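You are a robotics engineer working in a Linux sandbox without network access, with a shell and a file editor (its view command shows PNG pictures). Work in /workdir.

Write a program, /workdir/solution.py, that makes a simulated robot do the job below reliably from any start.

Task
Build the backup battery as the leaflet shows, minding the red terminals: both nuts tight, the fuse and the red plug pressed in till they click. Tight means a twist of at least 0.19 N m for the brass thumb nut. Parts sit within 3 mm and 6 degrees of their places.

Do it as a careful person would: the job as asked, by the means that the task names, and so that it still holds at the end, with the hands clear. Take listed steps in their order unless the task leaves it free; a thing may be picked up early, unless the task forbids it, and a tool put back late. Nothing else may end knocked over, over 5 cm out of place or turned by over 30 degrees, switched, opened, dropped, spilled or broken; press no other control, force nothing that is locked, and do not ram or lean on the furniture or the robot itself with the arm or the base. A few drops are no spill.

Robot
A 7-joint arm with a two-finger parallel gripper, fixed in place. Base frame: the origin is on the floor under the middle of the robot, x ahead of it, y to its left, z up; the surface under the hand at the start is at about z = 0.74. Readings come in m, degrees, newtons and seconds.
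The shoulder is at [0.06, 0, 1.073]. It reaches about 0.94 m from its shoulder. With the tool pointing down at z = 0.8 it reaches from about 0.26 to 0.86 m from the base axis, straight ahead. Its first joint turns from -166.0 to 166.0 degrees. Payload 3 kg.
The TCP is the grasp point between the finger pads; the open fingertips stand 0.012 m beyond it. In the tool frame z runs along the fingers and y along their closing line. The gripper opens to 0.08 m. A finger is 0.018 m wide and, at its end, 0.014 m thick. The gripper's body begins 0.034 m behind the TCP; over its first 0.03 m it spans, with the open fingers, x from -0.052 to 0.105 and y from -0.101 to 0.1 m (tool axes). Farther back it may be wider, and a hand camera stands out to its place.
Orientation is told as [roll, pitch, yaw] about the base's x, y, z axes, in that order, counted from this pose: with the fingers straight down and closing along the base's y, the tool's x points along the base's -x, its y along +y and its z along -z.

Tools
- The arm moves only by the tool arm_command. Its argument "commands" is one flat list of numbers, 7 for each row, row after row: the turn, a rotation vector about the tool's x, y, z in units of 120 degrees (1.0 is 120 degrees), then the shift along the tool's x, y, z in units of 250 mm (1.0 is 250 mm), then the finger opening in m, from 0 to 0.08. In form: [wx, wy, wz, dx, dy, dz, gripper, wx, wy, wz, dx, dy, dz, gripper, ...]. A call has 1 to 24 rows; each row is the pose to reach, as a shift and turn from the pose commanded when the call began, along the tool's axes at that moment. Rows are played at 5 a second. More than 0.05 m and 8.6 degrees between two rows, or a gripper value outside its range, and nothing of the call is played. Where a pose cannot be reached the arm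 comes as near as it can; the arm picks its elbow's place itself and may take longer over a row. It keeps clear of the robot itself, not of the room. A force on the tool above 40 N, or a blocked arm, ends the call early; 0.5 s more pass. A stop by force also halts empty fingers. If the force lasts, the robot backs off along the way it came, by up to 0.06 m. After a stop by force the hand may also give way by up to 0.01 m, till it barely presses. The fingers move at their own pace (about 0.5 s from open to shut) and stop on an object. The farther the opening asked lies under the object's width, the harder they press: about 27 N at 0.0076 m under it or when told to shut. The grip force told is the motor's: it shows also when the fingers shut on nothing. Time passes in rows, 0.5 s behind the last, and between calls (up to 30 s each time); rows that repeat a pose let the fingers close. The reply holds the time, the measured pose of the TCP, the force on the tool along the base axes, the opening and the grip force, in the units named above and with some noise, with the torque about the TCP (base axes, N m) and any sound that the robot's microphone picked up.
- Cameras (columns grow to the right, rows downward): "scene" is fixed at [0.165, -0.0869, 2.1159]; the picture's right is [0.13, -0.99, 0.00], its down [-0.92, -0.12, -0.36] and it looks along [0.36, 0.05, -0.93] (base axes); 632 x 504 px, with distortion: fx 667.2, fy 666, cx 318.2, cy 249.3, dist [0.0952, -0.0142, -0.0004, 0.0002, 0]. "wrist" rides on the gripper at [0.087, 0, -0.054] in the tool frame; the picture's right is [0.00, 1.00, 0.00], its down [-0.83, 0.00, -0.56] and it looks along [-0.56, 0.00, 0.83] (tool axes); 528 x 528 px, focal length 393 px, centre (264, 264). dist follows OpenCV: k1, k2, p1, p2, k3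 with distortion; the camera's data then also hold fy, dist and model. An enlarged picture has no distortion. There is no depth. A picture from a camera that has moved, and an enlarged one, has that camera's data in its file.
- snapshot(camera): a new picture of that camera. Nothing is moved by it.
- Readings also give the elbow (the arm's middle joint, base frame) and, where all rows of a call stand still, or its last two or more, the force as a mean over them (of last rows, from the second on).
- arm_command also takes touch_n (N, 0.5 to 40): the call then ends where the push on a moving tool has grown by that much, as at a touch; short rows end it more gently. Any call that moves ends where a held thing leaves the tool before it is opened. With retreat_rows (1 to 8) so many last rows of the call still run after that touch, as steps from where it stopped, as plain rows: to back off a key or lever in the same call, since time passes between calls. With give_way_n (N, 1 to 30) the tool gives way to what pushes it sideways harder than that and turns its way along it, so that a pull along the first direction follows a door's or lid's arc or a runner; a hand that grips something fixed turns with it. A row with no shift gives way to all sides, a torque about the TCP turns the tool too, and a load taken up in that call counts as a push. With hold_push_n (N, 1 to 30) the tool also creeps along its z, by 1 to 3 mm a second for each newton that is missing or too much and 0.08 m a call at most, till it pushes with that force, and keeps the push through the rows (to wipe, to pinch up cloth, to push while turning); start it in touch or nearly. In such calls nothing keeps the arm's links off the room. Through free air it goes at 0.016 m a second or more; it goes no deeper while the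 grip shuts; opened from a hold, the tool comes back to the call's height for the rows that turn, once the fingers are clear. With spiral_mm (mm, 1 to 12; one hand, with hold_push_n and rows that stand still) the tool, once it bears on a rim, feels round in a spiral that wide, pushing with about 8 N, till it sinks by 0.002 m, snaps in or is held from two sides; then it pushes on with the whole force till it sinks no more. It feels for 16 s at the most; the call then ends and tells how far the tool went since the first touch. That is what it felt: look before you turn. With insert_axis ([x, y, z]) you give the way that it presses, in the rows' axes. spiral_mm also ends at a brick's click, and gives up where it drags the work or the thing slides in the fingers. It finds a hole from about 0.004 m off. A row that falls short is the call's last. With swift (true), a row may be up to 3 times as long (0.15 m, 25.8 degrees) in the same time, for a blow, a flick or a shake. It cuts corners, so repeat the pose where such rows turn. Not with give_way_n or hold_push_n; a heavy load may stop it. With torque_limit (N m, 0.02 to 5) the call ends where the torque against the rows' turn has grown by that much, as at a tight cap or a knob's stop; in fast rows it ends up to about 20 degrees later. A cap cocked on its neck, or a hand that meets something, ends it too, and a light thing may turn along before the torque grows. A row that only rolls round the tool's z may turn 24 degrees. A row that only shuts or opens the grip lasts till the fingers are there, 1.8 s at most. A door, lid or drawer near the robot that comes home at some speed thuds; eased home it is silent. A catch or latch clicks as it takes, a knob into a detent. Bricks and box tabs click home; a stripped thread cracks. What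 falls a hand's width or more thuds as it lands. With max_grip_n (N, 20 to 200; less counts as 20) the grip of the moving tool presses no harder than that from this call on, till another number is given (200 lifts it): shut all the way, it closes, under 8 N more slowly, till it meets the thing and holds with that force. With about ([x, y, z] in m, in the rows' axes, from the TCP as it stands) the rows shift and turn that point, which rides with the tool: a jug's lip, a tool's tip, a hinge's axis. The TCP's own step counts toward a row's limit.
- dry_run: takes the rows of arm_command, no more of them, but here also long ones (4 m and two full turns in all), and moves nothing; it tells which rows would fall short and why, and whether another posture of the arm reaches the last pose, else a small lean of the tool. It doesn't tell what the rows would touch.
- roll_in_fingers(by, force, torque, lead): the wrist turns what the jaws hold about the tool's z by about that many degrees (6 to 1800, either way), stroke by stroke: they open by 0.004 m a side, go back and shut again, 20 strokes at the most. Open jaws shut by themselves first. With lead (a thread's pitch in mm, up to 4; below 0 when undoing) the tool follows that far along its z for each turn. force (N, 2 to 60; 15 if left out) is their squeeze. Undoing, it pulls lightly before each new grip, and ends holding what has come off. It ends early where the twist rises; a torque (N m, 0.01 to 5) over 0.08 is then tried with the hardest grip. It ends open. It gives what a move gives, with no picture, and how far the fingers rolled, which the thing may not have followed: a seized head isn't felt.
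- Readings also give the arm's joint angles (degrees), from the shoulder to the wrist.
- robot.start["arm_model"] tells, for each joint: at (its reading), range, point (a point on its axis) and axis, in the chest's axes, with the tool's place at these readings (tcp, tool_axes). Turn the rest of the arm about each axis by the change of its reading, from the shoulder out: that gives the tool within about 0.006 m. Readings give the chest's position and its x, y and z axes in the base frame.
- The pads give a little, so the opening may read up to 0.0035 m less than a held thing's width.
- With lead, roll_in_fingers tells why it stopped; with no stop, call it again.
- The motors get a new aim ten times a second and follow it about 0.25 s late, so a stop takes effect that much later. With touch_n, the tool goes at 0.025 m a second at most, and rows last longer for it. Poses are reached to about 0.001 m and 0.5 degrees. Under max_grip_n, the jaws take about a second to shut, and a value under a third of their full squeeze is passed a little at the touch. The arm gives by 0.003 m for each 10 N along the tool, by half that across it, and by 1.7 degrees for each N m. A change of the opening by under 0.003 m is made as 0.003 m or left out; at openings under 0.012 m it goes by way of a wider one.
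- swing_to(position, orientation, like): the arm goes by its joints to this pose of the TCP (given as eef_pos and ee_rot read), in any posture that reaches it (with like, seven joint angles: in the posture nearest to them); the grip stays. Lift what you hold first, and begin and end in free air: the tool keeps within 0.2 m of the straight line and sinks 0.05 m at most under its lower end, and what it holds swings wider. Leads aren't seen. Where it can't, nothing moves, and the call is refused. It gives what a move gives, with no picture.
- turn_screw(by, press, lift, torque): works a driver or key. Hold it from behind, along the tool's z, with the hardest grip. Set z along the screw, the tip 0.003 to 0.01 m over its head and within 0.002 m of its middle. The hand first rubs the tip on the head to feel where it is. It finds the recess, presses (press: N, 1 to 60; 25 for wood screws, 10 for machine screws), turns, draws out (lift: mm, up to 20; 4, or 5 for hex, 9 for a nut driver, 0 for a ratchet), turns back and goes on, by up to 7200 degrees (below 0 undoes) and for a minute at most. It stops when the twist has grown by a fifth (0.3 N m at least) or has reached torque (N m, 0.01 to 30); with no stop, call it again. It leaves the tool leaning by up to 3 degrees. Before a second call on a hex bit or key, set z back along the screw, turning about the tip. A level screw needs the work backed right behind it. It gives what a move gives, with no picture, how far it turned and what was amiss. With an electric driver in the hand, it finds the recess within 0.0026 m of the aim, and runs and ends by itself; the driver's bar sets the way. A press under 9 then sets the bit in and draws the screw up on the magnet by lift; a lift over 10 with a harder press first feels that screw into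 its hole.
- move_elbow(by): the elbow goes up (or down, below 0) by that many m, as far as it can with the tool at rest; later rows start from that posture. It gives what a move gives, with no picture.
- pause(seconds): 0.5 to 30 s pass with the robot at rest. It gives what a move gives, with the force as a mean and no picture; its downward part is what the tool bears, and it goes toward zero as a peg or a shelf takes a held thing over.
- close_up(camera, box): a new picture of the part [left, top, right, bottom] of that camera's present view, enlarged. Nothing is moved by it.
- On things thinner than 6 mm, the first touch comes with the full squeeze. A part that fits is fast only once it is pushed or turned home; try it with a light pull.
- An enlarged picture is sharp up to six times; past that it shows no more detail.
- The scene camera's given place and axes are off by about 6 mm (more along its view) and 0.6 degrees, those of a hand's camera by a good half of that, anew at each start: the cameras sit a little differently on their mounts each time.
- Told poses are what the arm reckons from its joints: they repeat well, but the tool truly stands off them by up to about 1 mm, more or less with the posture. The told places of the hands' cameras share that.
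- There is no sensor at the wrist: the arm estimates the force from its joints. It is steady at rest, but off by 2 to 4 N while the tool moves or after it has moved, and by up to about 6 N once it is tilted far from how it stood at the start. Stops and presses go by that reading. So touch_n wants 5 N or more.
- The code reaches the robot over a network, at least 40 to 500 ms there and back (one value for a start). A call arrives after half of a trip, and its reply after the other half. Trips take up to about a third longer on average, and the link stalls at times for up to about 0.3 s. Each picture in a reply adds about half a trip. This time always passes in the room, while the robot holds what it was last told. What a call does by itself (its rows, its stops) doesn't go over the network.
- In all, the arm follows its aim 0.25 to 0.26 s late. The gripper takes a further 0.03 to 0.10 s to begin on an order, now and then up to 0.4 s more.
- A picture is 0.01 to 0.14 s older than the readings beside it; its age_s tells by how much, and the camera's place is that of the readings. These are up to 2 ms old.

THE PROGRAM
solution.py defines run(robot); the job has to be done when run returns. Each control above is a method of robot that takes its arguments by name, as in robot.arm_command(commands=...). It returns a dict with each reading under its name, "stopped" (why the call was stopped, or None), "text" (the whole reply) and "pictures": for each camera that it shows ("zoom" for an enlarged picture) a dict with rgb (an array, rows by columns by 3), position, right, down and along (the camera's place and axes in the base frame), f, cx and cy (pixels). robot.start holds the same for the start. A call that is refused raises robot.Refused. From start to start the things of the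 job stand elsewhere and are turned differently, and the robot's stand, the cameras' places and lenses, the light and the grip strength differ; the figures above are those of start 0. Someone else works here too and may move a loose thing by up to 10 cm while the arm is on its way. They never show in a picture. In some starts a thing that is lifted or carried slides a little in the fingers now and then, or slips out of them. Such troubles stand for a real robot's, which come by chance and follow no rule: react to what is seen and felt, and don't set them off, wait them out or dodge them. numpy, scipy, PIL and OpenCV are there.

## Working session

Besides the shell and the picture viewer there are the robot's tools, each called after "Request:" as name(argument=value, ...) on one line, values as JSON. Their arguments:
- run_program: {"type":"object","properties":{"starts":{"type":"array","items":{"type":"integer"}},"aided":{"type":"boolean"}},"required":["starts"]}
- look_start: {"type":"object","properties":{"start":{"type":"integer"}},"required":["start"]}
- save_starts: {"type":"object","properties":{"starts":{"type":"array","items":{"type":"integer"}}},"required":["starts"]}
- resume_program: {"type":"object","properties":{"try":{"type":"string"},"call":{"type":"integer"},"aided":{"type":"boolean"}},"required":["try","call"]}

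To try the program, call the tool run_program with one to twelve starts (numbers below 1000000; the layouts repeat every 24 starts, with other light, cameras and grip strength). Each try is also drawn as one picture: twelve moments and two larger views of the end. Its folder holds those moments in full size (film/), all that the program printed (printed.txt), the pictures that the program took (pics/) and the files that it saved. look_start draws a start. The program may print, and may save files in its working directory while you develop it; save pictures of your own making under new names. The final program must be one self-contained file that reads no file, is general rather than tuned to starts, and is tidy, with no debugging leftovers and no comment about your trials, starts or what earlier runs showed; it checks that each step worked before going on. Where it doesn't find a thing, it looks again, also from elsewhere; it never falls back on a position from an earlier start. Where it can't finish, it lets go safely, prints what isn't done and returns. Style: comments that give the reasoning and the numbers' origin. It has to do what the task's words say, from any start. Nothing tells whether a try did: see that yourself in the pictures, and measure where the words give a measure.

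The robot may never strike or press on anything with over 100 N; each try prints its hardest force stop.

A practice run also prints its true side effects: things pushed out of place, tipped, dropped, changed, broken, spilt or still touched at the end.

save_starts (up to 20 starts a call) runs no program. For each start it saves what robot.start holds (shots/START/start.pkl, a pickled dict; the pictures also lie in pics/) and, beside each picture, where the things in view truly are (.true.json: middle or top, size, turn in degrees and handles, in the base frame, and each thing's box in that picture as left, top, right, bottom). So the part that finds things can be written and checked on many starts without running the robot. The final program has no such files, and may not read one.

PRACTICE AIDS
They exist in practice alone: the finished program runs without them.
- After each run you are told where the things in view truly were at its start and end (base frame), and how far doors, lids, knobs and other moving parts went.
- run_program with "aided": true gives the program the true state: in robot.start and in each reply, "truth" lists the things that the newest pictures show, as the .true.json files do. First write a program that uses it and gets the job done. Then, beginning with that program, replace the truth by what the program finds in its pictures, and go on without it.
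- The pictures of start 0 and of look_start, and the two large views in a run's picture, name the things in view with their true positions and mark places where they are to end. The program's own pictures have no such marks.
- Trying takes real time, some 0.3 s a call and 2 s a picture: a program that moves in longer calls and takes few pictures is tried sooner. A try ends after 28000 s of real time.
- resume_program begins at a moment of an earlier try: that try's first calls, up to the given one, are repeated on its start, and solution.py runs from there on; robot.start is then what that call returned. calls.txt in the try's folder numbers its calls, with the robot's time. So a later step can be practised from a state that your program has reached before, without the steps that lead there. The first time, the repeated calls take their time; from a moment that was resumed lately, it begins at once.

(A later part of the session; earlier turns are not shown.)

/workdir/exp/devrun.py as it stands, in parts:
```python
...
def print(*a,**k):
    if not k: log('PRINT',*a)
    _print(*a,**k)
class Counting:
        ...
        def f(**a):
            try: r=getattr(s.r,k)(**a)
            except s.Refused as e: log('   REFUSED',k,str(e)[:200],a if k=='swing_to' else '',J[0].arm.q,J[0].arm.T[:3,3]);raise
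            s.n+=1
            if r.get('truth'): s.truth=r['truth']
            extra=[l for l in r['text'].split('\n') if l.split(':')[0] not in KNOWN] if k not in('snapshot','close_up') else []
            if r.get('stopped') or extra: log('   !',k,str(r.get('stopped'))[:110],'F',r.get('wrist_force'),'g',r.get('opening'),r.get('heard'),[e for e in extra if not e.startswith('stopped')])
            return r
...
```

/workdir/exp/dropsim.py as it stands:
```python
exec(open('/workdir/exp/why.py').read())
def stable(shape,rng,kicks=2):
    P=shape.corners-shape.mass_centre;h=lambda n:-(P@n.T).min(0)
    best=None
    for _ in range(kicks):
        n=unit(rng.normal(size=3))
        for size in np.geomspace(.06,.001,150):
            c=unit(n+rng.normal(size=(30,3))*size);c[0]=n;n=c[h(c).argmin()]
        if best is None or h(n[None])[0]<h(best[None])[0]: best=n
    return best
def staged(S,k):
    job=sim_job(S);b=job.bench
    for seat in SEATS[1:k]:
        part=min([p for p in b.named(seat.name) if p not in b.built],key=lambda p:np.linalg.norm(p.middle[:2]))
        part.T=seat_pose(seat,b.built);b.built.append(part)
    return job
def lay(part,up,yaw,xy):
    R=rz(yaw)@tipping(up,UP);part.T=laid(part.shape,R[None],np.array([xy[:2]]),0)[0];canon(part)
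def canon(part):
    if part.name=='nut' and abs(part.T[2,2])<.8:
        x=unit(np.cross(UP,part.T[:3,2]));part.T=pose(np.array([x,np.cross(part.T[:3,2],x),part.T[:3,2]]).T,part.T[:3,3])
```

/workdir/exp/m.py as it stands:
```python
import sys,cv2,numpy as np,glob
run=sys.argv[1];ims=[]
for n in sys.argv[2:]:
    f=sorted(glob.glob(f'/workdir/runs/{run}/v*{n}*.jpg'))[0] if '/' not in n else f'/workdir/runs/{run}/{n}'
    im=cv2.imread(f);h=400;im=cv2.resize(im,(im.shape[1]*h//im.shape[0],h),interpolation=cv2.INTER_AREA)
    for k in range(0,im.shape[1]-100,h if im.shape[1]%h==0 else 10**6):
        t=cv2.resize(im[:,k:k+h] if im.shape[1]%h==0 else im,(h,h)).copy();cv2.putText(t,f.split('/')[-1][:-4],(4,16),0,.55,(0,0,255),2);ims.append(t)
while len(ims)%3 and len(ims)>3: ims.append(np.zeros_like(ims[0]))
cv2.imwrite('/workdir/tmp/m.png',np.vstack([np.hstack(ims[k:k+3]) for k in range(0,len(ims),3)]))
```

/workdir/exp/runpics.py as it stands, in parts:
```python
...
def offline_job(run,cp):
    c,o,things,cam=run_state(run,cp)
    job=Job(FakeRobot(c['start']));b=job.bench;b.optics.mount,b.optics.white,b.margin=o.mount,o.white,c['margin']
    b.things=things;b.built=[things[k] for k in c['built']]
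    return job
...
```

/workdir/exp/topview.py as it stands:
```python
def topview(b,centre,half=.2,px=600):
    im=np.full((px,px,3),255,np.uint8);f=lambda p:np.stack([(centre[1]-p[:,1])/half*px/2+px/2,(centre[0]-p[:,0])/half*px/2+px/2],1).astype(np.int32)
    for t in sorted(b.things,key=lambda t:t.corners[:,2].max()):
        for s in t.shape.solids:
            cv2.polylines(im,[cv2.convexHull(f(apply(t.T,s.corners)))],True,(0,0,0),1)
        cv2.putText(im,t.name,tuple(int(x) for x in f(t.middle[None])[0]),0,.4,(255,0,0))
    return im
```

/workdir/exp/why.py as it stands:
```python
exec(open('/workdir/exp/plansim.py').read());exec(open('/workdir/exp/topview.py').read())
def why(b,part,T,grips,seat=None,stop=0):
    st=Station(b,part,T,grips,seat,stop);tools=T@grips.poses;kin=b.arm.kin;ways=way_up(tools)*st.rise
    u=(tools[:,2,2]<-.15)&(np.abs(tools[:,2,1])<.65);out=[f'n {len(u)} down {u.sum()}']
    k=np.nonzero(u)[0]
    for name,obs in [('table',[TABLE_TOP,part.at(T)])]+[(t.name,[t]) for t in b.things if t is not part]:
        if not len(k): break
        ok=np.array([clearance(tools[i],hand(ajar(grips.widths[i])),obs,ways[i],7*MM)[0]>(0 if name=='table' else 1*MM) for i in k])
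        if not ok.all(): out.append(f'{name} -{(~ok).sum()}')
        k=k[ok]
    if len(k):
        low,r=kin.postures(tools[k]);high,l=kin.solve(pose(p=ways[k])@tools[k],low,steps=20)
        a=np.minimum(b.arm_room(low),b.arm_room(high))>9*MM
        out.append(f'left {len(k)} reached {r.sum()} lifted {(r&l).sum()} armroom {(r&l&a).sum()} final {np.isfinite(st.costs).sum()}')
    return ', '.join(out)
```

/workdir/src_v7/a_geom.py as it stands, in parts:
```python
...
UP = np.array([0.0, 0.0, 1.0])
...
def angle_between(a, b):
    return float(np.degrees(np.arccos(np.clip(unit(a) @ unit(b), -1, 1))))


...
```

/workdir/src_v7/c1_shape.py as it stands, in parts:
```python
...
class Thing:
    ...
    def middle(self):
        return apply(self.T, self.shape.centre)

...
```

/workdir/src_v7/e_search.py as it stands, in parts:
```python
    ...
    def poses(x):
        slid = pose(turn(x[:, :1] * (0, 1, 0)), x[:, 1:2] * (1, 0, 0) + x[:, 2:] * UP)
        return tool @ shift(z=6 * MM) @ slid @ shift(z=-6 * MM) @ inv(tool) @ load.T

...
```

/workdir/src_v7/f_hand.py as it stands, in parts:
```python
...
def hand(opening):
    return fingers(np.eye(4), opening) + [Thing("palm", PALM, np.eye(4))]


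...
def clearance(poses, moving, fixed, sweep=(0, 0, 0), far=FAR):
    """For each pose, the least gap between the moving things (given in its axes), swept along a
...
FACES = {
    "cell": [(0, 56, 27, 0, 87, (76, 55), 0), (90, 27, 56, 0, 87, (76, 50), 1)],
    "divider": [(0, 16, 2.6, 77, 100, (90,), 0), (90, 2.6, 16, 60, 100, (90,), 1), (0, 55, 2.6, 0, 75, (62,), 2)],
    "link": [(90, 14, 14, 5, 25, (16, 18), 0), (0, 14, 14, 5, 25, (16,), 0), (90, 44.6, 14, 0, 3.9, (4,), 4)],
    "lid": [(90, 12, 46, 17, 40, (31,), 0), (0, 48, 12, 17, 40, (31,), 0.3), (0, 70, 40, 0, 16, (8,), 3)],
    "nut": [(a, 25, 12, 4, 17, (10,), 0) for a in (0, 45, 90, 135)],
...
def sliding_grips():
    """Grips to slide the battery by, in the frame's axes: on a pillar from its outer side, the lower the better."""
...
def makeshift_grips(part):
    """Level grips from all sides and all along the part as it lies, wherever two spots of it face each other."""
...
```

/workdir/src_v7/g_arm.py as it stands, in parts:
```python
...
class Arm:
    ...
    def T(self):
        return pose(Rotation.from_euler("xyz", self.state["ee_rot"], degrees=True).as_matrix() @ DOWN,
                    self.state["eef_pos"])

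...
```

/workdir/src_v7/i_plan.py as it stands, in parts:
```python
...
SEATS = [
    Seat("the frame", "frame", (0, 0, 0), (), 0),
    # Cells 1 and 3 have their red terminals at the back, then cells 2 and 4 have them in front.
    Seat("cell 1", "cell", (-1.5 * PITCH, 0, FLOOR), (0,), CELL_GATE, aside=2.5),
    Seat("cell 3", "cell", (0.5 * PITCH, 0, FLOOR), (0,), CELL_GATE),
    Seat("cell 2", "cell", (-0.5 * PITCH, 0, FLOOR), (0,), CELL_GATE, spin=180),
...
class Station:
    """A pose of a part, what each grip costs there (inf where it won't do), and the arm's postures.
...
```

View /workdir/tmp/m.png

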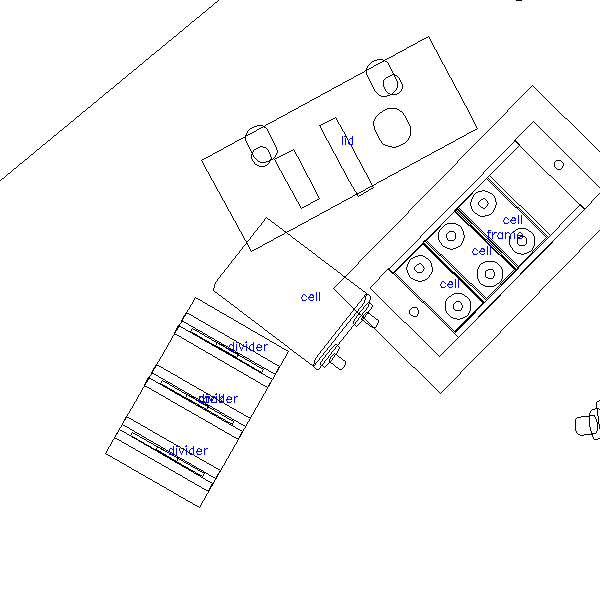

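```bash
cd /workdir && python3 exp/m.py 034_start83 0839_ver 0848_found 0948_insp && cat src/e_search.py src/c2_parts.py
```

```text
# ---------------------------------------------------------------- finding things

def agreement(shape, poses, views, rivals=1.0, only=SURFACES):
    """For each pose, the area (m^2, over the views) whose colours speak for it less the area that
    speaks against it, and the whole area that would show. What the things painted into the views
    explain is taken off, unless rivals is 0. Only the named surfaces count."""
    points, layer, shown = shape.patches
    shown = shown * np.isin(layer, [SURFACE_NUMBER[name] for name in only])
    score, area = np.zeros(len(poses)), np.zeros(len(poses))
    for view in views:
        local = inv(view.camera) @ poses
        R, t = local[:, :3, :3], local[:, :3, 3]
        toward = -((R @ shape.centre + t)[:, None] @ R)[:, 0]
        placed = points @ R.transpose(0, 2, 1) + t[:, None]
        square, seen = view.lookup(placed)
        nearness = placed[..., 2].mean() / placed[..., 2].clip(0.02)  # what is nearer covers more pixels
        weight = shown[(toward @ DIRECTIONS.T).argmax(1)] * seen * nearness ** 2
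        fit = view.likeness.ravel()[layer * view.depth.size + square] - rivals * view.claim.ravel()[square]
        score += (weight * fit.clip(-1)).sum(1)
        area += weight.sum(1)
    return score, area


def orient(thing, views):
    """Turn the thing end for end if its marks show better that way. Tells whether they did."""
    if thing.name == "nut" and abs(thing.T[2, 2]) < 0.9:  # round as it is, it can be gripped on the level
        thing.T = thing.T @ pose(rz(heading(thing.T[2, :2]) - 90))
    ways = thing.T @ pose(np.array([rz(0), rz(180)]))
    marks = agreement(thing.shape, ways, views, rivals=0, only=MARKS)[0]
    turned = thing.name != "plug" and marks[1] > marks[0]
    thing.T = ways[int(turned)]
    return turned


def nearest_views(views, point, count):
    """The views that show the point from nearest by, as far as it is in plain sight."""
    def merit(view):
        local = apply(inv(view.camera), point + 25 * MM * spiral(12))
        return view.lookup(local)[1].mean() ** 2 * view.f / np.linalg.norm(local[0])
    return sorted(views, key=merit, reverse=True)[:count]


def leads(shape, views, grid, allowed):
    """Places in the grid, best first, where all views that see them show the colour of the shape's first solid."""
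    votes, voters = np.zeros(grid.shape[:3]), np.full(grid.shape[:3], 0.7)
    for view in views:
        square, seen = view.lookup(apply(inv(view.camera), grid[allowed]))
        votes[allowed] += seen * (view.likeness[shape.layers[0]] - view.claim).clip(0).ravel()[square]
        voters[allowed] += seen
    step = grid[1, 0, 0, 0] - grid[0, 0, 0, 0]
    evidence = ndimage.gaussian_filter((votes / voters) ** 2, max(0.6, 0.2 * shape.radius / step), mode="constant")
    evidence *= allowed
    peaks = (evidence == ndimage.maximum_filter(evidence, 2 * int(0.7 * shape.radius / step) + 1)) & (evidence > 0.02)
    return grid[peaks][np.argsort(-evidence[peaks])]


def laid(shape, R, xy, lift):
    """Poses with these turns, the middle over xy and the lowest point lift above the table."""
    height = TABLE + lift - (R[:, 2] @ shape.tips.T).min(1)
    return pose(R, np.column_stack([xy, height]) - R @ shape.centre)


def search(shape, views, lead, rng, rests):
    """Poses near the lead that the colours agree with, best first: random poses on the rests to begin
    with, then the best of them, of as many rests as may be, are each improved by ever smaller changes.
    Only one in three may leave the table."""
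    n, chains, brood = 3000, 18, 24
    rest = rng.integers(len(rests), size=n)
    R = turn(rng.uniform(-np.pi, np.pi, (n, 1)) * UP) @ rests[rest]
    xy = lead[:2] + rng.normal(size=(n, 2)) * 0.35 * shape.radius
    lift = (lead[2] - TABLE + (R[:, 2] @ shape.tips.T).min(1) + rng.normal(size=n) * 5 * MM).clip(0)
    free = rng.random(n) < 1 / 3
    lift *= free
    order = np.argsort(-agreement(shape, laid(shape, R, xy, lift), views)[0])[:100]
    kind = (2 * rest + free)[order]
    best = order[np.argsort(np.tril(kind == kind[:, None]).sum(1), kind="stable")[:chains]]
    for size in np.geomspace(1, 0.1, 14):
        R, xy, lift, free = (np.repeat(a[best], brood, 0) for a in (R, xy, lift, free))
        change = rng.normal(size=(len(R), 6)) * size * (rng.random((len(R), 6)) < (0.3, 0.3, 0.7, 0.7, 0.7, 0.3))
        change[::brood] = 0
        R = turn(change[:, :3] * 0.3) @ R
        xy, lift = xy + change[:, 3:5] * 0.2 * shape.radius, (lift + change[:, 5] * 0.2 * shape.radius).clip(0) * free
        score = agreement(shape, laid(shape, R, xy, lift), views)[0]
        best = score.reshape(chains, brood).argmax(1) + brood * np.arange(chains)
    return laid(shape, R, xy, lift)[best[np.argsort(-score[best])]]


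def search_held(load, views, tool, rng):
    """Poses of a part between the pads that the colours agree with, best first. It may have slid
    along them and swivelled round the closing line."""
    chains, brood, scale = 6, 40, (0.25, 5 * MM, 7 * MM)

    def poses(x):
        slid = pose(turn(x[:, :1] * (0, 1, 0)), x[:, 1:2] * (1, 0, 0) + x[:, 2:] * UP)
        return tool @ shift(z=6 * MM) @ slid @ shift(z=-6 * MM) @ inv(tool) @ load.T

    low, high = (-1, -12 * MM, -8 * MM), (1, 12 * MM, 20 * MM)  # farther, and the pads would have lost it
    x = (rng.normal(size=(1500, 3)) * scale * (1.6, 1, 1) + (0, 0, 4 * MM)).clip(low, high)
    x = x[np.argsort(-agreement(load.shape, poses(x), views)[0])[:chains]]
    for size in np.geomspace(0.5, 0.05, 8):
        change = rng.normal(size=(chains * brood, 3)) * scale * size
        change[::brood] = 0
        x = (np.repeat(x, brood, 0) + change).clip(low, high)
        score = agreement(load.shape, poses(x), views)[0].reshape(chains, brood)
        x = x[score.argmax(1) + brood * np.arange(chains)]
    return poses(x[np.argsort(-score.max(1))])


def rested(thing, rests, lift=0.0):
    """The pose of the thing put flat on the nearest of its rests, lift over the table, and the turn that takes."""
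    up = rests[(rests[:, 2] @ thing.T[2, :3]).argmax(), 2]
    R = tipping(thing.T[:3, :3] @ up, UP) @ thing.T[:3, :3]
    return laid(thing.shape, R[None], thing.middle[None, :2], lift)[0], angle_between(up, thing.T[2, :3])


def settle(thing, views, others, rests, spreads):
    """Fit the thing's edges, freely and, if that may be so, as lying flat on the table or on what is
    under its middle. Returns the share of its edges that were found."""
    others = [other for other in others if other is not thing]
    free = adjust([thing], views, others, spreads, ANYHOW)
    under = min([other.shape.cast(apply(inv(other.T), thing.middle), -other.T[2:3, :3])[0][0] for other in others] + [1])
    floor = max(0, thing.middle[2] - under - TABLE) if thing.lift > 3 * MM else 0
    T, tilt = rested(thing, rests, floor)
    if tilt < 25 and -10 * MM < thing.lift - floor < 5 * MM:
        flat = thing.at(T)
        found = adjust([flat], views, others, spreads[-3:], ON_TABLE)
        if found > 0.93 * free:
            thing.T = flat.T
            return found
    thing.T = shift(z=max(0, -thing.lift - 1 * MM)) @ thing.T
    return free


def white_of(views):
    """The table top fills most of the pictures and is their brightest wide surface."""
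    pixels = np.concatenate([view.rgb[::4, ::4].reshape(-1, 3) for view in views]).astype(np.float32)
    low, high = np.percentile(pixels[:, 1], (65, 95))
    return np.median(pixels[(pixels[:, 1] >= low) & (pixels[:, 1] <= high)], 0)


def table_margin(views, places):
    """How far inside the table's outline each of a grid of places lies."""
    votes = np.zeros(places.shape[:2])
    for view in views:
        square, seen = view.lookup(apply(inv(view.camera), places))
        bare = view.likeness[[SURFACE_NUMBER["table"], SURFACE_NUMBER["shadow"]]].max(0).ravel()[square] > -0.1
        votes += seen * np.where(bare, 1, -1)
    regions = ndimage.label(ndimage.binary_opening(votes > 0, iterations=2))[0]
    top = regions == np.bincount(regions[regions > 0]).argmax()
    sides = ConvexHull(places[top][:, :2]).equations
    return -(places[..., :2] @ sides[:, :2].T + sides[:, 2]).max(-1)


def landmarks(views):
    """Points in space that two of the views both show."""
    sift, features, points = cv2.SIFT_create(1500), [], [np.zeros((0, 3))]
    for view in views:
        keys, looks = sift.detectAndCompute(cv2.cvtColor(view.rgb, cv2.COLOR_RGB2GRAY), None)
        if len(keys) > 2:
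            features.append((view.eye, unit(view.rays([np.add(k.pt, 0.5) for k in keys])), looks))
    for (a, rays_a, looks_a), (b, rays_b, looks_b) in itertools.combinations(features, 2):
        pairs = [(m.queryIdx, m.trainIdx) for m, second in cv2.BFMatcher().knnMatch(looks_a, looks_b, k=2)
                 if m.distance < 0.8 * second.distance]
        i, j = np.array(pairs, int).reshape(-1, 2).T
        u, v = rays_a[i], rays_b[j]
        n = np.cross(u, v)
        s, t = ((np.cross(b - a, w) * n).sum(1, keepdims=True) / ((n * n).sum(1, keepdims=True) + 1e-12)
                for w in (v, u))
        meet = (np.linalg.norm(a + s * u - b - t * v, axis=1) < 6 * MM) & (np.linalg.norm(n, axis=1) > 0.14)
        points.append((a + s * u)[meet & (np.minimum(s, t)[:, 0] > 0.1)])
    return np.concatenate(points)


def find_leaflet(views):
    """The leaflet, an A3 card that leans back by 30 degrees, from the print on it: a list of one or none."""
    points = landmarks(views)
    points = points[(points[:, 2] > TABLE + 0.015) & (points[:, 2] < TABLE + 0.27)]
    if len(points) < 20:
        return []
    attitudes = turn(np.radians(np.arange(0, 360, 0.5))[:, None] * UP) @ rx(-30)
    depths = np.sort(attitudes[:, :, 1] @ points.T, axis=1)
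    counts = np.array([np.searchsorted(d, d + 8 * MM) - np.arange(len(d)) for d in depths])
    k, first = np.unravel_index(counts.argmax(), counts.shape)
    if counts[k, first] < 20:
        return []
    R, local = attitudes[k], points @ attitudes[k]
    local = local[np.abs(local[:, 1] - depths[k, first] - 4 * MM) < 4.1 * MM]
    left, right = np.percentile(local[:, 0], (1, 99))
    middle = R @ ((left + right) / 2, np.median(local[:, 1]), 0)
    # The print spans 385 mm; what wasn't seen of it may lie on either side. The stand is behind the card.
    width = 425 + max(0, 385 - (right - left) / MM)
    return [Thing("leaflet", Shape([block("table", 0, 29, width, 60, 0, 305)]),
                  pose(R, middle + R[:, 2] * (TABLE - middle[2]) / R[2, 2]))]

# ---------------------------------------------------------------- the parts
# Sizes in mm, measured on enlarged pictures from several sides. Each part has its origin at the
# middle of its foot and stands as in the finished battery: x runs along the frame, to the right
# as the leaflet shows it, and y to the back, away from the label.

PITCH = 30.6  # from cell to cell: 27 of cell and a gap of 3.6 for the divider
STUD_X = 68.8
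POST_Y = 18
FLOOR, RIB_TOP, PILLAR_TOP, STUD_TOP = 8.5, 23, 128.8, 163
DISC_TOP, POST_TOP = 91, 101  # on a cell
LID_TOP, FUSE_SEAT, PLUG_SEAT, SOCKET_X = 16, 28, 30, 36  # on the lid
BLADE, PIN = 10.2, 12  # what the fuse and the plug sink in by
SLOT_X = 24  # on the holder
LEAD = 1  # of the studs' thread
SIDES = (-1, 1)

SHAPES = {
    "frame": Shape(
        [block("grey", 0, 0, 189.6, 99.6, 0, FLOOR), block("label", 0, -32.4, 80.5, 0.1, 12.6, 36.3)]
        + [block("grey", s * STUD_X, 0, 17.6, 64.6, FLOOR, PILLAR_TOP) for s in SIDES]
        + [peg("steel", s * STUD_X, 0, 5.8, PILLAR_TOP, STUD_TOP, top=1) for s in SIDES]
        + [block("grey", 0, s * 30.45, 120, 3.7, FLOOR, 42.5) for s in SIDES]
        + [block("grey", k * PITCH, 0, 2.2, 57.2, FLOOR, RIB_TOP) for k in (-1, 0, 1)]),
    "cell": Shape(
        [block("blue", 0, 0, 27, 56, 0, 84), block("white", 0, 0, 27, 56, 84, 88, top=1),
         peg("red", 0, POST_Y, 17, 88, DISC_TOP), peg("black", 0, -POST_Y, 17, 88, DISC_TOP)]
        + [peg("steel", 0, s * POST_Y, 6, DISC_TOP, POST_TOP, top=1) for s in SIDES]),
    "divider": Shape([block("green", 0, 0, 2.5, 55, 0, 73.4), block("green", 0, 0, 2.5, 16, 73.4, 100)]),
    "link": Shape(
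        [block("orange", 0, 0, 14, 14, 3.9, 26, top=1.5), block("copper", 0, 0, 44.6, 14, 0, 3.9)],
        [hole(s * PITCH / 2, 0, 8, z, facing) for s in SIDES for z, facing in ((3.9, 1), (0, -1))]),
    "lid": Shape(
        [block("black", 0, 0, 171.8, 69.9, 0, LID_TOP), block("silver", 0, 0, 12, 48, LID_TOP, 42, top=2),
         block("silver", -SOCKET_X, 0, 14, 36, LID_TOP, FUSE_SEAT), peg("steel", SOCKET_X, 0, 22, LID_TOP, PLUG_SEAT)]
        + [peg(colour, s * 50, 26, 12, LID_TOP, 21.6) for s, colour in zip(SIDES, ("red", "black"))]
        + [peg(colour, s * 1.5 * PITCH, POST_Y, 16, -24, 0) for s, colour in zip(SIDES, ("red", "black"))],
        [hole(s * STUD_X, 0, 7.7, LID_TOP) for s in SIDES]
        + [slot(-SOCKET_X, 0, 4.2, 23.3, FUSE_SEAT), hole(SOCKET_X, 0, 14, PLUG_SEAT)]),
    "nut": Shape([peg("brass", 0, 0, 25, 4, 17), peg("brass", 0, 0, 17.5, 0, 4)], [hole(0, 0, 6.7, 17), hole(0, 0, 6.7, 0, -1)]),
    "fuse": Shape([block("yellow", 0, 0, 9, 29, BLADE, 32.1, top=1),
                   block("steel", 0, 0, 2.7, 22, 0, BLADE, foot=0.9)]),
    "plug": Shape([block("red", 0, 0, 7, 30, 15.8, 37.6, foot=1.4, top=1.4), peg("red", 0, 0, 20, PIN, 15.8),
                   peg("red", 0, 0, 11.8, 0, PIN, foot=1.15)]),
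    # The wooden aids: a holder for fuse and plug, the dividers' rack, a rail and a stand.
    "holder": Shape([block("wood", 0, 0, 90, 44, 0, 16)], [slot(-SLOT_X, 0, 6.1, 25, 16), slot(SLOT_X, 0, 13.7, 13.7, 16)]),
    "rack": Shape([block("wood", 0, 0, 120, 72, 0, 6)]
                  + [block("wood", 40 * k + 5 * s, 0, 6, 72, 6, 30) for k in (-1, 0, 1) for s in SIDES]),
    "rail": Shape([block("wood", 0, 0, 120, 60, 0, 6)] + [block("wood", 0, 7 * s, 120, 6, 6, 14) for s in SIDES]),
    "stand": Shape([block("wood", 0, 0, 170, 80, 0, 6)] + [block("wood", 79 * s, 0, 6, 80, 6, 31.6) for s in SIDES]),
}

STOCK = dict(cell=4, lid=1, divider=3, fuse=1, plug=1, link=3, stand=1, rail=1, holder=1, rack=1, nut=2)
RACK_SLOTS = [shift(40 * MM * k, 0, 6 * MM) for k in (-1, 0, 1)]

# The ways that things may lie: the frame and the aids are never upset; a part lies on one of
# the large faces of its hull, or stands.
STANDING = np.eye(3)[None]
RESTS = dict.fromkeys(("frame", "holder", "rack", "rail", "stand"), STANDING)
RESTS.update({name: np.concatenate([STANDING, shape.rests]) for name, shape in SHAPES.items() if name not in RESTS})
RESTS["nut"] = np.array([np.eye(3), rx(180), rx(90)])

# The turns that leave a part looking and fitting the same.
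TWINS = {name: [pose(rz(a)) for a in range(0, 360, step)] for name, step in dict(
    cell=360, lid=360, divider=180, link=180, fuse=180, plug=180, nut=45).items()}
OVERTURNED = pose(rx(180), (0, 0, 21 * MM))  # a nut the other way up, with its knurl in the same place


def nearest_twin(name, T, other):
    if name == "nut":  # round, for all that matters
        return pose(tipping(other[:3, 2], T[:3, 2]) @ other[:3, :3], T[:3, 3])
    return min((T @ twin for twin in TWINS.get(name, [np.eye(4)])), key=lambda twin: gap(twin, other)[1])
```

View /workdir/tmp/m.png

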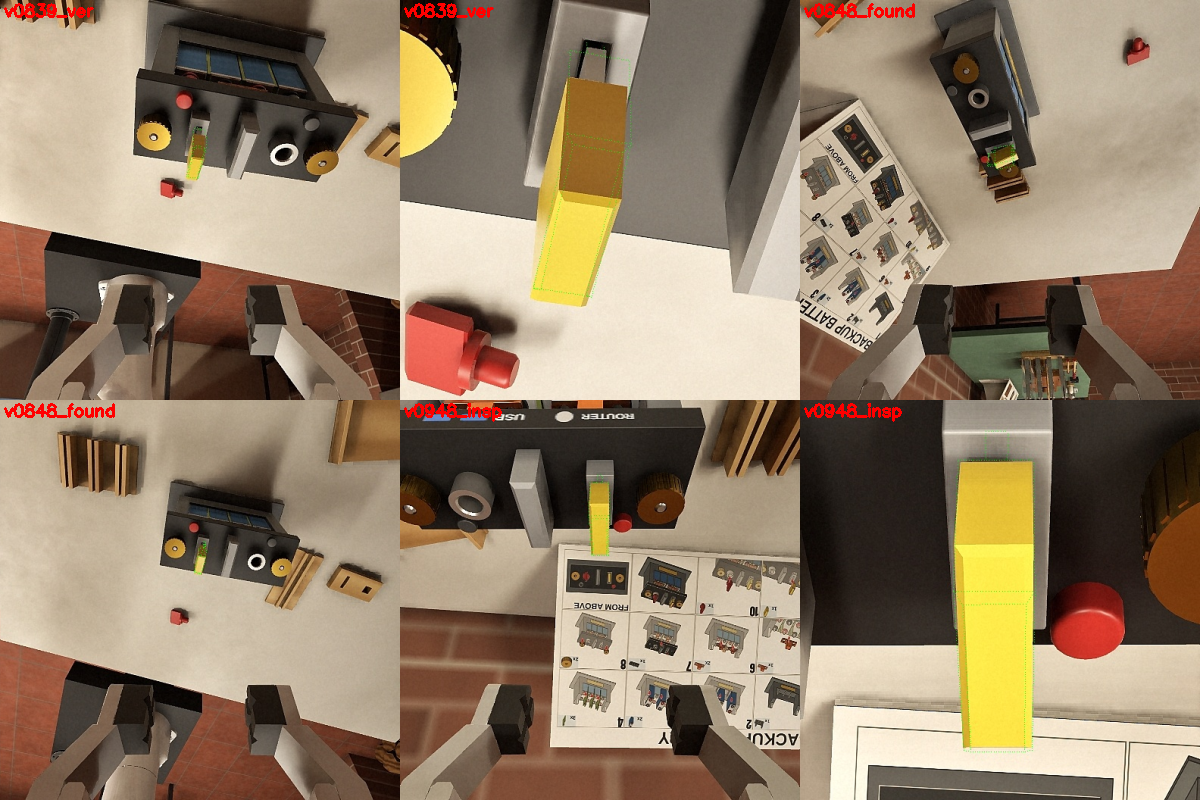

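```bash
cd /workdir
cat > tmp/d4.py <<'E'
exec(open('/workdir/exp/dropsim.py').read())
job=offline_job('034_start75','12');b=job.bench;b.travel=lambda T,q:None;P=job.planner;seat=SEATS[13]
for p in [t for t in b.things if t not in b.built and t.name in FACES]:
    print(p.name,p.middle.round(3),'tilt %.0f'%angle_between(p.T[:3,2],UP),why(b,p,p.T,P.grips[p.name]+makeshift_grips(p)))
g=sliding_grips();print('slide',why(b,b.built[0],b.built[0].T,g))
cv2.imwrite('tmp/m.png',topview(b,np.array([.55,.42]),.4))
job=offline_job('034_start75','10');b=job.bench;b.travel=lambda T,q:None;P=job.planner
for p in [t for t in b.things if t not in b.built and t.name in FACES]:
    print(p.name,p.middle.round(3),'tilt %.0f'%angle_between(p.T[:3,2],UP),why(b,p,p.T,P.grips[p.name]+makeshift_grips(p)))
g=sliding_grips();print('slide',why(b,b.built[0],b.built[0].T,g))
E
time python3 tmp/d4.py; grep -h -A1 "SLIDE" runs/034_start{75,82}/log.txt | cut -c1-150;  grep -h "slid " runs/034_start{75,82}/log.txt; grep -h "snap" runs/03[24]_start*/log.txt | cut -c1-100
```

```text
fuse [0.632 0.448 0.744] tilt 90 n 1460 down 764, table -370, leaflet -3, frame -264, stand -2, nut -2, cell -26, cell -22, link -1, lid -19, left 55 reached 19 lifted 19 armroom 13 final 12
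plug [0.44  0.181 0.749] tilt 108 n 1296 down 774, table -367, lid -4, left 403 reached 379 lifted 377 armroom 377 final 338
nut [0.735 0.541 0.749] tilt 6 n 2736 down 1320, table -1033, leaflet -16, frame -1, lid -2, left 268 reached 23 lifted 23 armroom 0 final 0
slide n 272 down 272, table -152, rack -2, rail -3, lid -115
lid [0.807 0.279 0.779] tilt 2 n 1636 down 1570, table -477, frame -16, stand -20, holder -4, left 1053 reached 533 lifted 532 armroom 418 final 418
fuse [0.632 0.448 0.744] tilt 90 n 1460 down 764, table -370, leaflet -3, frame -286, stand -2, nut -2, cell -19, cell -17, link -1, left 64 reached 25 lifted 25 armroom 25 final 17
plug [0.44  0.181 0.749] tilt 108 n 1296 down 774, table -367, left 407 reached 383 lifted 381 armroom 381 final 342
nut [0.703 0.131 0.751] tilt 32 n 2736 down 1320, table -1043, holder -9, left 268 reached 242 lifted 242 armroom 242 final 234
nut [0.735 0.541 0.749] tilt 6 n 2736 down 1320, table -1033, leaflet -16, frame -1, left 270 reached 25 lifted 25 armroom 0 final 0
slide n 272 down 272, table -152, rack -11, lid -1, rail -3, left 105 reached 105 lifted 105 armroom 105 final 105
[ 433  634.8] SLIDE [-11.35 -33.11   0.  ] tcp [-71.41   0.   107.29] lean 35
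[ 437  651.8]   battery 0.44 [ 0.62 -0.37  0.29]mm [ 0.   -0.11 -0.02]deg
[ 448  668.0]   slid [-11.97 -25.71   0.  ]
[ 870 1283.9]    ! arm_command None F [-4.0, 0.7, 10.0] g 0.0 snap ['heard: snap']
[ 924 1347.4]    ! arm_command None F [-7.0, 0.5, 18.4] g 0.0 snap ['heard: snap']
[ 827 1297.8]    ! arm_command None F [-1.9, 0.6, 12.2] g 0.0 snap ['heard: snap']
[ 907 1410.0]    ! arm_command None F [-6.8, -1.3, 21.4] g 0.03 snap ['heard: snap']
[ 934 1275.6]    ! arm_command None F [-2.6, -1.4, 10.1] g 0.0 snap ['heard: snap']
[1041 1432.7]    ! arm_command None F [-6.1, -3.0, 20.0] g 0.0 snap ['heard: snap']
[ 847 1214.4]    ! arm_command None F [-2.3, -0.7, 9.0] g 0.0 snap ['heard: snap']
[ 953 1369.1]    ! arm_command None F [-10.7, -9.3, 27.0] g 0.0299 snap ['heard: snap']
[ 828 1084.0]    ! arm_command None F [-3.5, -3.9, 11.3] g 0.0283 snap ['heard: snap']
[ 912 1175.4]    ! arm_command None F [-8.4, -10.4, 21.7] g 0.03 snap ['heard: snap']
[ 843 1241.0]    ! arm_command None F [-0.2, -1.1, 8.8] g 0.0 snap ['heard: snap']
[ 919 1352.0]    ! arm_command None F [-1.4, -3.0, 17.5] g 0.0 snap ['heard: snap']
[1024 1398.2]    ! arm_command None F [-2.3, -4.7, 9.8] g 0.0284 snap ['heard: snap']
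[1190 1675.0]    ! arm_command None F [-5.3, -4.3, 14.6] g 0.0299 snap ['heard: snap']
[ 956 1391.2]    ! arm_command None F [-2.4, -1.2, 13.3] g 0.0 snap ['heard: snap']
[1012 1463.2]    ! arm_command None F [-5.1, -5.1, 19.6] g 0.0 snap ['heard: snap']
[ 863 1213.5]    ! arm_command None F [-3.3, -1.3, 9.9] g 0.0 snap ['heard: snap']
[ 944 1311.6]    ! arm_command None F [-9.8, -9.3, 19.1] g 0.0301 snap ['heard: snap']
[1027 1427.7]    ! arm_command None F [-7.4, -8.5, 20.9] g 0.0301 snap ['heard: snap']
[ 989 1550.2]    ! arm_command None F [2.2, 1.8, 10.5] g 0.0 snap ['heard: snap']
[1041 1616.8]    ! arm_command None F [-2.6, -0.1, 17.7] g 0.0 snap ['heard: snap']
[1127 1567.3]    ! arm_command None F [-3.0, -0.7, 10.5] g 0.029 snap ['heard: snap']
[1190 1643.4]    ! arm_command None F [-8.4, -2.5, 20.8] g 0.0 snap ['heard: snap']
real	0m22.181s
user	0m19.509s
sys	0m0.402s
```

View /workdir/tmp/m.png

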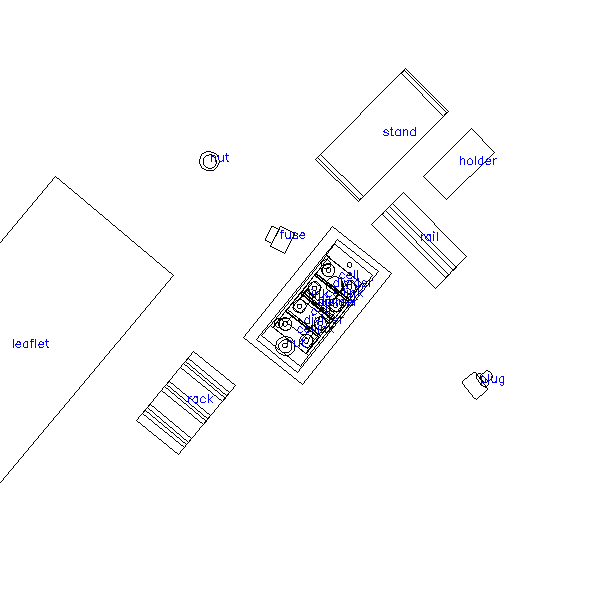

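```bash
cd /workdir && cat > tmp/d4.py <<'E'
exec(open('/workdir/exp/dropsim.py').read())
for run in ['034_start75','034_start82','034_start83','034_start80','034_start73','034_start76','032_start24','032_start26','032_start29','032_start30','032_start33']:
    job=offline_job(run,'12');b=job.bench;b.travel=lambda T,q:None;P=job.planner;seat=SEATS[13]
    g=sliding_grips();g.widths[:]=.074;f=b.built[0]
    st=Station(b,f,f.T,g);ok=np.isfinite(st.costs)
    shut=clearance(f.T@g.poses,hand(.0646),b.built[11:])
    print(run,ok.sum(),(ok&(shut>.001)).sum(),sorted({(round(p[2,3]*1e3),round(angle_between(p[:3,2],-UP)),int(np.sign(p[0,3]))) for p in g.poses[ok&(shut>.001)]})[::3])
E
time python3 tmp/d4.py
```

```text
034_start75 80 76 [(60, 80, 1), (61, 65, 1), (61, 75, 1), (86, 60, -1), (86, 65, 1), (86, 75, -1), (87, 55, 1), (106, 60, -1), (106, 65, 1), (106, 75, -1), (107, 55, 1), (116, 60, -1), (116, 65, 1), (116, 75, -1), (117, 40, 1), (117, 55, 1)]
034_start82 78 56 [(60, 80, -1), (61, 65, -1), (61, 70, 1), (85, 80, -1), (86, 60, 1), (86, 70, -1), (86, 75, 1), (105, 80, -1), (106, 60, 1), (106, 70, -1), (106, 75, 1), (115, 80, -1), (116, 70, 1)]
034_start83 85 85 [(60, 80, -1), (61, 65, -1), (61, 70, 1), (85, 80, -1), (86, 60, 1), (86, 70, -1), (86, 75, 1), (105, 80, -1), (106, 60, 1), (106, 70, -1), (106, 75, 1), (115, 80, -1), (116, 60, 1), (116, 70, -1), (116, 75, 1), (117, 45, 1), (117, 55, -1)]
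034_start80 0 0 []
034_start73 4 0 []
034_start76 59 48 [(60, 80, 1), (61, 65, 1), (85, 80, 1), (86, 65, -1), (86, 70, 1), (87, 55, 1), (106, 60, 1), (106, 70, -1), (106, 75, 1), (115, 80, 1), (116, 65, -1), (116, 70, 1), (117, 55, -1)]
032_start24 81 63 [(60, 80, -1), (61, 65, -1), (61, 70, 1), (85, 80, -1), (86, 60, 1), (86, 70, -1), (86, 75, 1), (105, 80, -1), (106, 60, 1), (106, 70, -1), (106, 75, 1), (115, 80, -1), (116, 65, 1), (116, 75, -1)]
032_start26 79 59 [(60, 80, 1), (61, 65, 1), (61, 75, 1), (86, 60, -1), (86, 65, 1), (86, 75, -1), (87, 55, 1), (106, 60, -1), (106, 65, 1), (106, 75, -1), (107, 55, 1), (116, 65, -1), (116, 75, -1)]
032_start29 72 58 [(60, 80, -1), (61, 65, -1), (61, 70, 1), (85, 80, -1), (86, 60, 1), (86, 70, -1), (86, 75, 1), (105, 80, -1), (106, 60, 1), (106, 70, -1), (106, 75, 1), (115, 80, -1), (116, 60, 1), (116, 70, -1), (116, 75, 1)]
032_start30 20 8 [(86, 60, 1), (107, 55, 1)]
032_start33 50 44 [(60, 80, -1), (61, 65, 1), (85, 80, -1), (86, 65, -1), (86, 75, -1), (106, 60, -1), (106, 65, 1), (107, 55, -1), (116, 60, -1), (116, 65, 1), (116, 75, -1), (117, 55, 1)]
real	0m10.945s
user	0m9.954s
sys	0m0.451s
```

```bash
cd /workdir && sed -n '/checkpoint 3 /,/checkpoint 4 /p' runs/034_start73/log.txt | cut -c1-210 | grep -v "load 0\.[4-9]\|battery 0\.[4-9]" | head -50; echo; sed -n '/checkpoint 14 /,$p' runs/034_start80/log.txt | cut -c1-230 | grep -v "load 0\.[4-9]\|battery 0\.[4-9]" | head -40
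```

```text
[ 149  203.2] checkpoint 3 real 227
[ 149  203.2] plan cell 4 at [0.55 0.68 0.79] w 56.0 tcp [-0.58  0.   78.74] lean 12>12 table [0.37 0.41 0.74] tilt 0>0 cost 0.0 4.2s
[ 155  214.4]   inspect [0.81 0.44] [ 0.31  0.02 -0.  ]mm [-0.   -0.    0.14]deg lift -0.0 tilt 0
[ 175  240.9] plan cell 4 at [0.38 0.41 0.79] w 56.0 tcp [ 0.58  0.   78.74] lean 12>12 seat cost 0.0 0.4s
[ 180  245.2]   inspect [0.81 0.56] [-0.75  0.07 -0.32]mm [ 0.01  0.03 -0.11]deg lift -0.0 tilt 0
[ 192  258.9]    ! swing_to the held thing left the tool; the commanded pose is now the measured one F [-0.8, -0.5, -0.4] g 0.0 thud ['heard: thud']
[ 193  262.9]   recover cell [0.41 0.4  0.79] shows (np.float64(0.0), np.float64(0.0))
[ 202  274.3]   found [0.46 0.35 0.77] [0.84 0.64] lift -0.9 tilt 88
[ 202  274.3] PRINT cell 4: the cell slipped out of the fingers
[ 202  274.3] plan cell 4 at [0.46 0.35 0.77] w 27.0 tcp [ 0.    2.66 75.13] lean 20>18 table [0.34 0.38 0.77] tilt 90>90 cost 1.0 5.0s
[ 207  286.5]   inspect [0.77 0.51] [ 0.01 -0.07 -0.38]mm [-0.18  0.01  0.08]deg lift -1.0 tilt 88
[ 217  300.3]   load 0.35 [-0.46  0.69 -1.44]mm [ 0.93 -0.18  0.01]deg g 0.027 28.7
[ 228  314.5] plan cell 4 at [0.37 0.41 0.77] w 27.0 tcp [ 0.    2.08 77.87] lean 42>48 table [0.37 0.41 0.74] tilt 0>0 cost 1.0 4.7s
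[ 234  327.2]   inspect [0.83 0.52] [-0.75 -0.29 85.16]mm [179.97  -0.12   0.23]deg lift -0.0 tilt 90
[ 234  327.2] PRINT cell 4: the cell lies otherwise than it seemed
[ 234  327.2] plan cell 4 at [0.36 0.4  0.77] w 27.0 tcp [-0.   -2.66 76.87] lean 18>72 table [0.37 0.41 0.74] tilt 0>0 cost 1.0 5.5s
[ 240  339.2]   inspect [0.97 0.67] [ 0.59  0.12 83.91]mm [  0.   179.84   0.88]deg lift -1.0 tilt 91
[ 240  339.2] PRINT cell 4: the cell lies otherwise than it seemed
[ 240  339.2] plan cell 4 at [0.38 0.41 0.77] w 27.0 tcp [-0.   -2.08 77.87] lean 43>48 table [0.37 0.41 0.74] tilt 0>0 cost 1.0 5.3s
[ 246  351.1]   inspect [0.92 0.65] [ 0.12 -0.12 -0.78]mm [  0.26  -0.88 180.  ]deg lift -0.0 tilt 90
[ 246  351.1] PRINT cell 4: the cell lies otherwise than it seemed
[ 246  351.1] plan cell 4 at [0.38 0.41 0.77] w 27.0 tcp [ 0.    2.27 77.65] lean 36>54 table [0.37 0.41 0.74] tilt 0>0 cost 1.0 5.4s
[ 252  365.4]   inspect [0.69 0.57] [-0.25 -0.    0.09]mm [ 0.    0.19 -0.  ]deg lift -0.0 tilt 90
[ 262  377.4]   load 0.34 [-0.2   0.24  0.58]mm [-0.2   0.08 -0.14]deg g 0.027 29.4
[ 264  379.1]    ! swing_to the held thing left the tool; the commanded pose is now the measured one F [0.3, -0.9, -4.0] g 0.0 thud ['heard: thud']
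[ 265  384.7]   recover cell [0.37 0.42 0.8 ] shows (np.float64(0.0), np.float64(0.0))
[ 274  394.9]   found [0.52 0.57 0.75] [0.96 0.59] lift -1.0 tilt 91
[ 274  394.9] PRINT cell 4: the cell slipped out of the fingers
[ 274  394.9] plan cell 4 at [0.52 0.57 0.75] w 56.0 tcp [ 5.67  0.   56.21] lean 13>78 table [0.37 0.41 0.74] tilt 0>0 cost 0.6 5.3s
[ 279  411.1]   inspect [0.84 0.53] [-0.12 -0.27 -1.42]mm [  -0.92    0.58 -179.56]deg lift -0.0 tilt 90
[ 279  411.1] PRINT cell 4: the cell lies otherwise than it seemed
[ 279  411.1] plan cell 4 at [0.52 0.56 0.75] w 56.0 tcp [-5.67  0.   77.21] lean 12>78 table [0.37 0.41 0.74] tilt 0>0 cost 0.2 5.1s
[ 283  419.9]   inspect [0.8 0.6] [0.   0.04 0.07]mm [ 0.03 -0.   -0.  ]deg lift -0.0 tilt 90
[ 298  440.1]   recover nut [0.79 0.23 0.75] shows (np.float64(-0.7580032706344524), np.float64(0.4022299282819657))
[ 308  453.9]   found [0.79 0.23 0.75] [0.72 0.64] lift -0.0 tilt 0
[ 308  453.9] PRINT cell 4: a nut lies 0.004 m from where it was
[ 308  453.9] replan False table [0.37 0.41 0.74]
[ 318  474.4] plan cell 4 at [0.37 0.41 0.79] w 56.0 tcp [ 0.58  0.   78.74] lean 12>12 seat cost 0.0 0.7s
[ 323  480.6]   inspect [0.82 0.6 ] [ 1.68  1.14 -0.29]mm [0.25 0.04 0.94]deg lift -0.0 tilt 0
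[ 341  508.4]   battery 0.37 [-0.1  -0.01 -1.79]mm [ 0.09 -0.15 -0.03]deg
[ 352  518.5]    ! arm_command stopped in row 1: the force on the tool changed by as much as was asked; the commanded pose now lies on the ro F [0.6, 0.0, -2.2] g 0.0562 None []
[ 357  523.7]   battery 0.39 [-0.04  0.17  0.81]mm [-0.07  0.25  0.12]deg
[ 357  523.7]   sits [1.54 0.27 1.33]mm [-0.07 -0.91  0.25]deg
[ 357  523.7] VERIFY cell 4 True 0.53 0.65
[ 357  523.7] checkpoint 4 real 527

[ 868 1218.0] checkpoint 14 real 1279
[ 868 1218.0] plan the plug at [0.62 0.41 0.75] w 30.0 tcp [12.24  0.   27.58] lean 30>70 slot cost 1.4 10.7s
[ 873 1238.3]   inspect [0.91 0.63] [-0.07  0.61 -0.23]mm [-0.21 -0.    0.07]deg lift 0.0 tilt 108
[ 891 1259.4]   holder 0.77 [ 0.01  0.53 -0.88]mm [-0.   -0.03 -0.04]deg
[ 894 1261.5]   holder 0.69 [0.68 0.04 0.52]mm [-0.02 -0.01  0.05]deg
[ 899 1267.9] plan the plug at [0.71 0.23 0.76] w 30.0 tcp [ 0.29  0.   29.78] lean 6>6 seat cost 0.0 0.3s
[ 905 1274.3]   inspect [0.79 0.66] [-0.85 -0.03 -0.71]mm [0.31 0.57 1.68]deg lift 2.9 tilt 1
[ 944 1311.6]    ! arm_command None F [-9.8, -9.3, 19.1] g 0.0301 snap ['heard: snap']
[ 948 1316.9]    ! arm_command None F [-0.5, -1.8, -0.4] g 0.0349 None ['out of reach, approached as far as the arm can: row 3 (row 3: the arm is stretched; short by 0.012 m and 0.0 degrees)']
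[ 948 1318.3] PRINT the plug: the arm fell short
[ 948 1318.3] plan the plug at [0.56 0.59 0.91] w 30.0 tcp [-0.29  0.   29.78] lean 6>6 seat cost 0.0 0.4s
[ 952 1321.3]   recover plug [0.56 0.58 0.92] shows (np.float64(0.0), np.float64(0.0))
[ 961 1333.7]   found [0.56 0.59 0.91] [0.65 0.  ] lift 155.8 tilt 44
[ 961 1333.7] PRINT the plug: the plug can't be made out from there
[ 961 1333.7] plan the plug at [0.56 0.59 0.91] w 7.0 tcp [-0.   -1.21 33.67] lean 32>12 seat cost 0.7 0.2s
[ 966 1344.7]   inspect [0.84 0.57] [-0.29  7.64  6.64]mm [44.16  2.02  1.4 ]deg lift 158.6 tilt 0
[ 966 1344.7] PRINT the plug: the plug lies otherwise than it seemed
[ 966 1344.7] plan the plug at [0.56 0.58 0.92] w 30.0 tcp [-0.29  0.   29.78] lean 6>6 seat cost 0.0 0.4s
[ 971 1351.7]   inspect [0.86 0.4 ] [18.77  2.61 31.15]mm [   0.28 -131.69    4.65]deg lift 162.2 tilt 132
[ 971 1351.7] PRINT the plug: the plug lies otherwise than it seemed
[ 971 1351.7] plan the plug at [0.56 0.59 0.92] w 30.0 tcp [ 8.37  0.   24.28] lean 24>0 table [0.35 0.39 0.75] tilt 108>108 cost 0.5 11.8s
[ 976 1371.3]   recover plug [0.56 0.59 0.92] shows (np.float64(-0.8081383078479981), np.float64(2.146977095996794))
[ 985 1382.0]   found [0.56 0.59 0.91] [0.82 0.  ] lift 147.3 tilt 1
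[ 985 1382.0] PRINT the plug: the plug isn't where it was
[ 985 1382.0] plan the plug at [0.56 0.59 0.91] w 30.0 tcp [ 0.29  0.   29.78] lean 5>6 seat cost 0.0 0.4s
[ 990 1392.7]   inspect [0.32 0.58] [-1.72 -0.55 -0.36]mm [ 0.39  2.46 -0.27]deg lift 146.9 tilt 2
[ 997 1402.4]    ! arm_command stopped in row 2: the force on the tool changed by as much as was asked; the commanded pose now lies on the ro F [-1.0, -0.7, -0.4] g 0.0301 None []
[ 998 1403.6]    ! arm_command None F [-1.0, -0.9, -1.5] g 0.0301 pop ['heard: pop']
[1027 1427.7]    ! arm_command None F [-7.4, -8.5, 20.9] g 0.0301 snap ['heard: snap']
[1033 1433.9]   sits [ 0.41 -0.15 -0.48]mm [-0.44 -1.95  0.29]deg
[1033 1433.9] VERIFY the plug True 0.61 0.99
[1035 1433.9]   sits [ 0.48 -0.3  -0.23]mm [-0.75 -1.84  0.57]deg
[1035 1433.9] VERIFY the plug True 0.62 0.98
[1036 1437.1] PRINT The battery is built.
[1036 1437.1] END real 1535 cpu 168 rss 423
```

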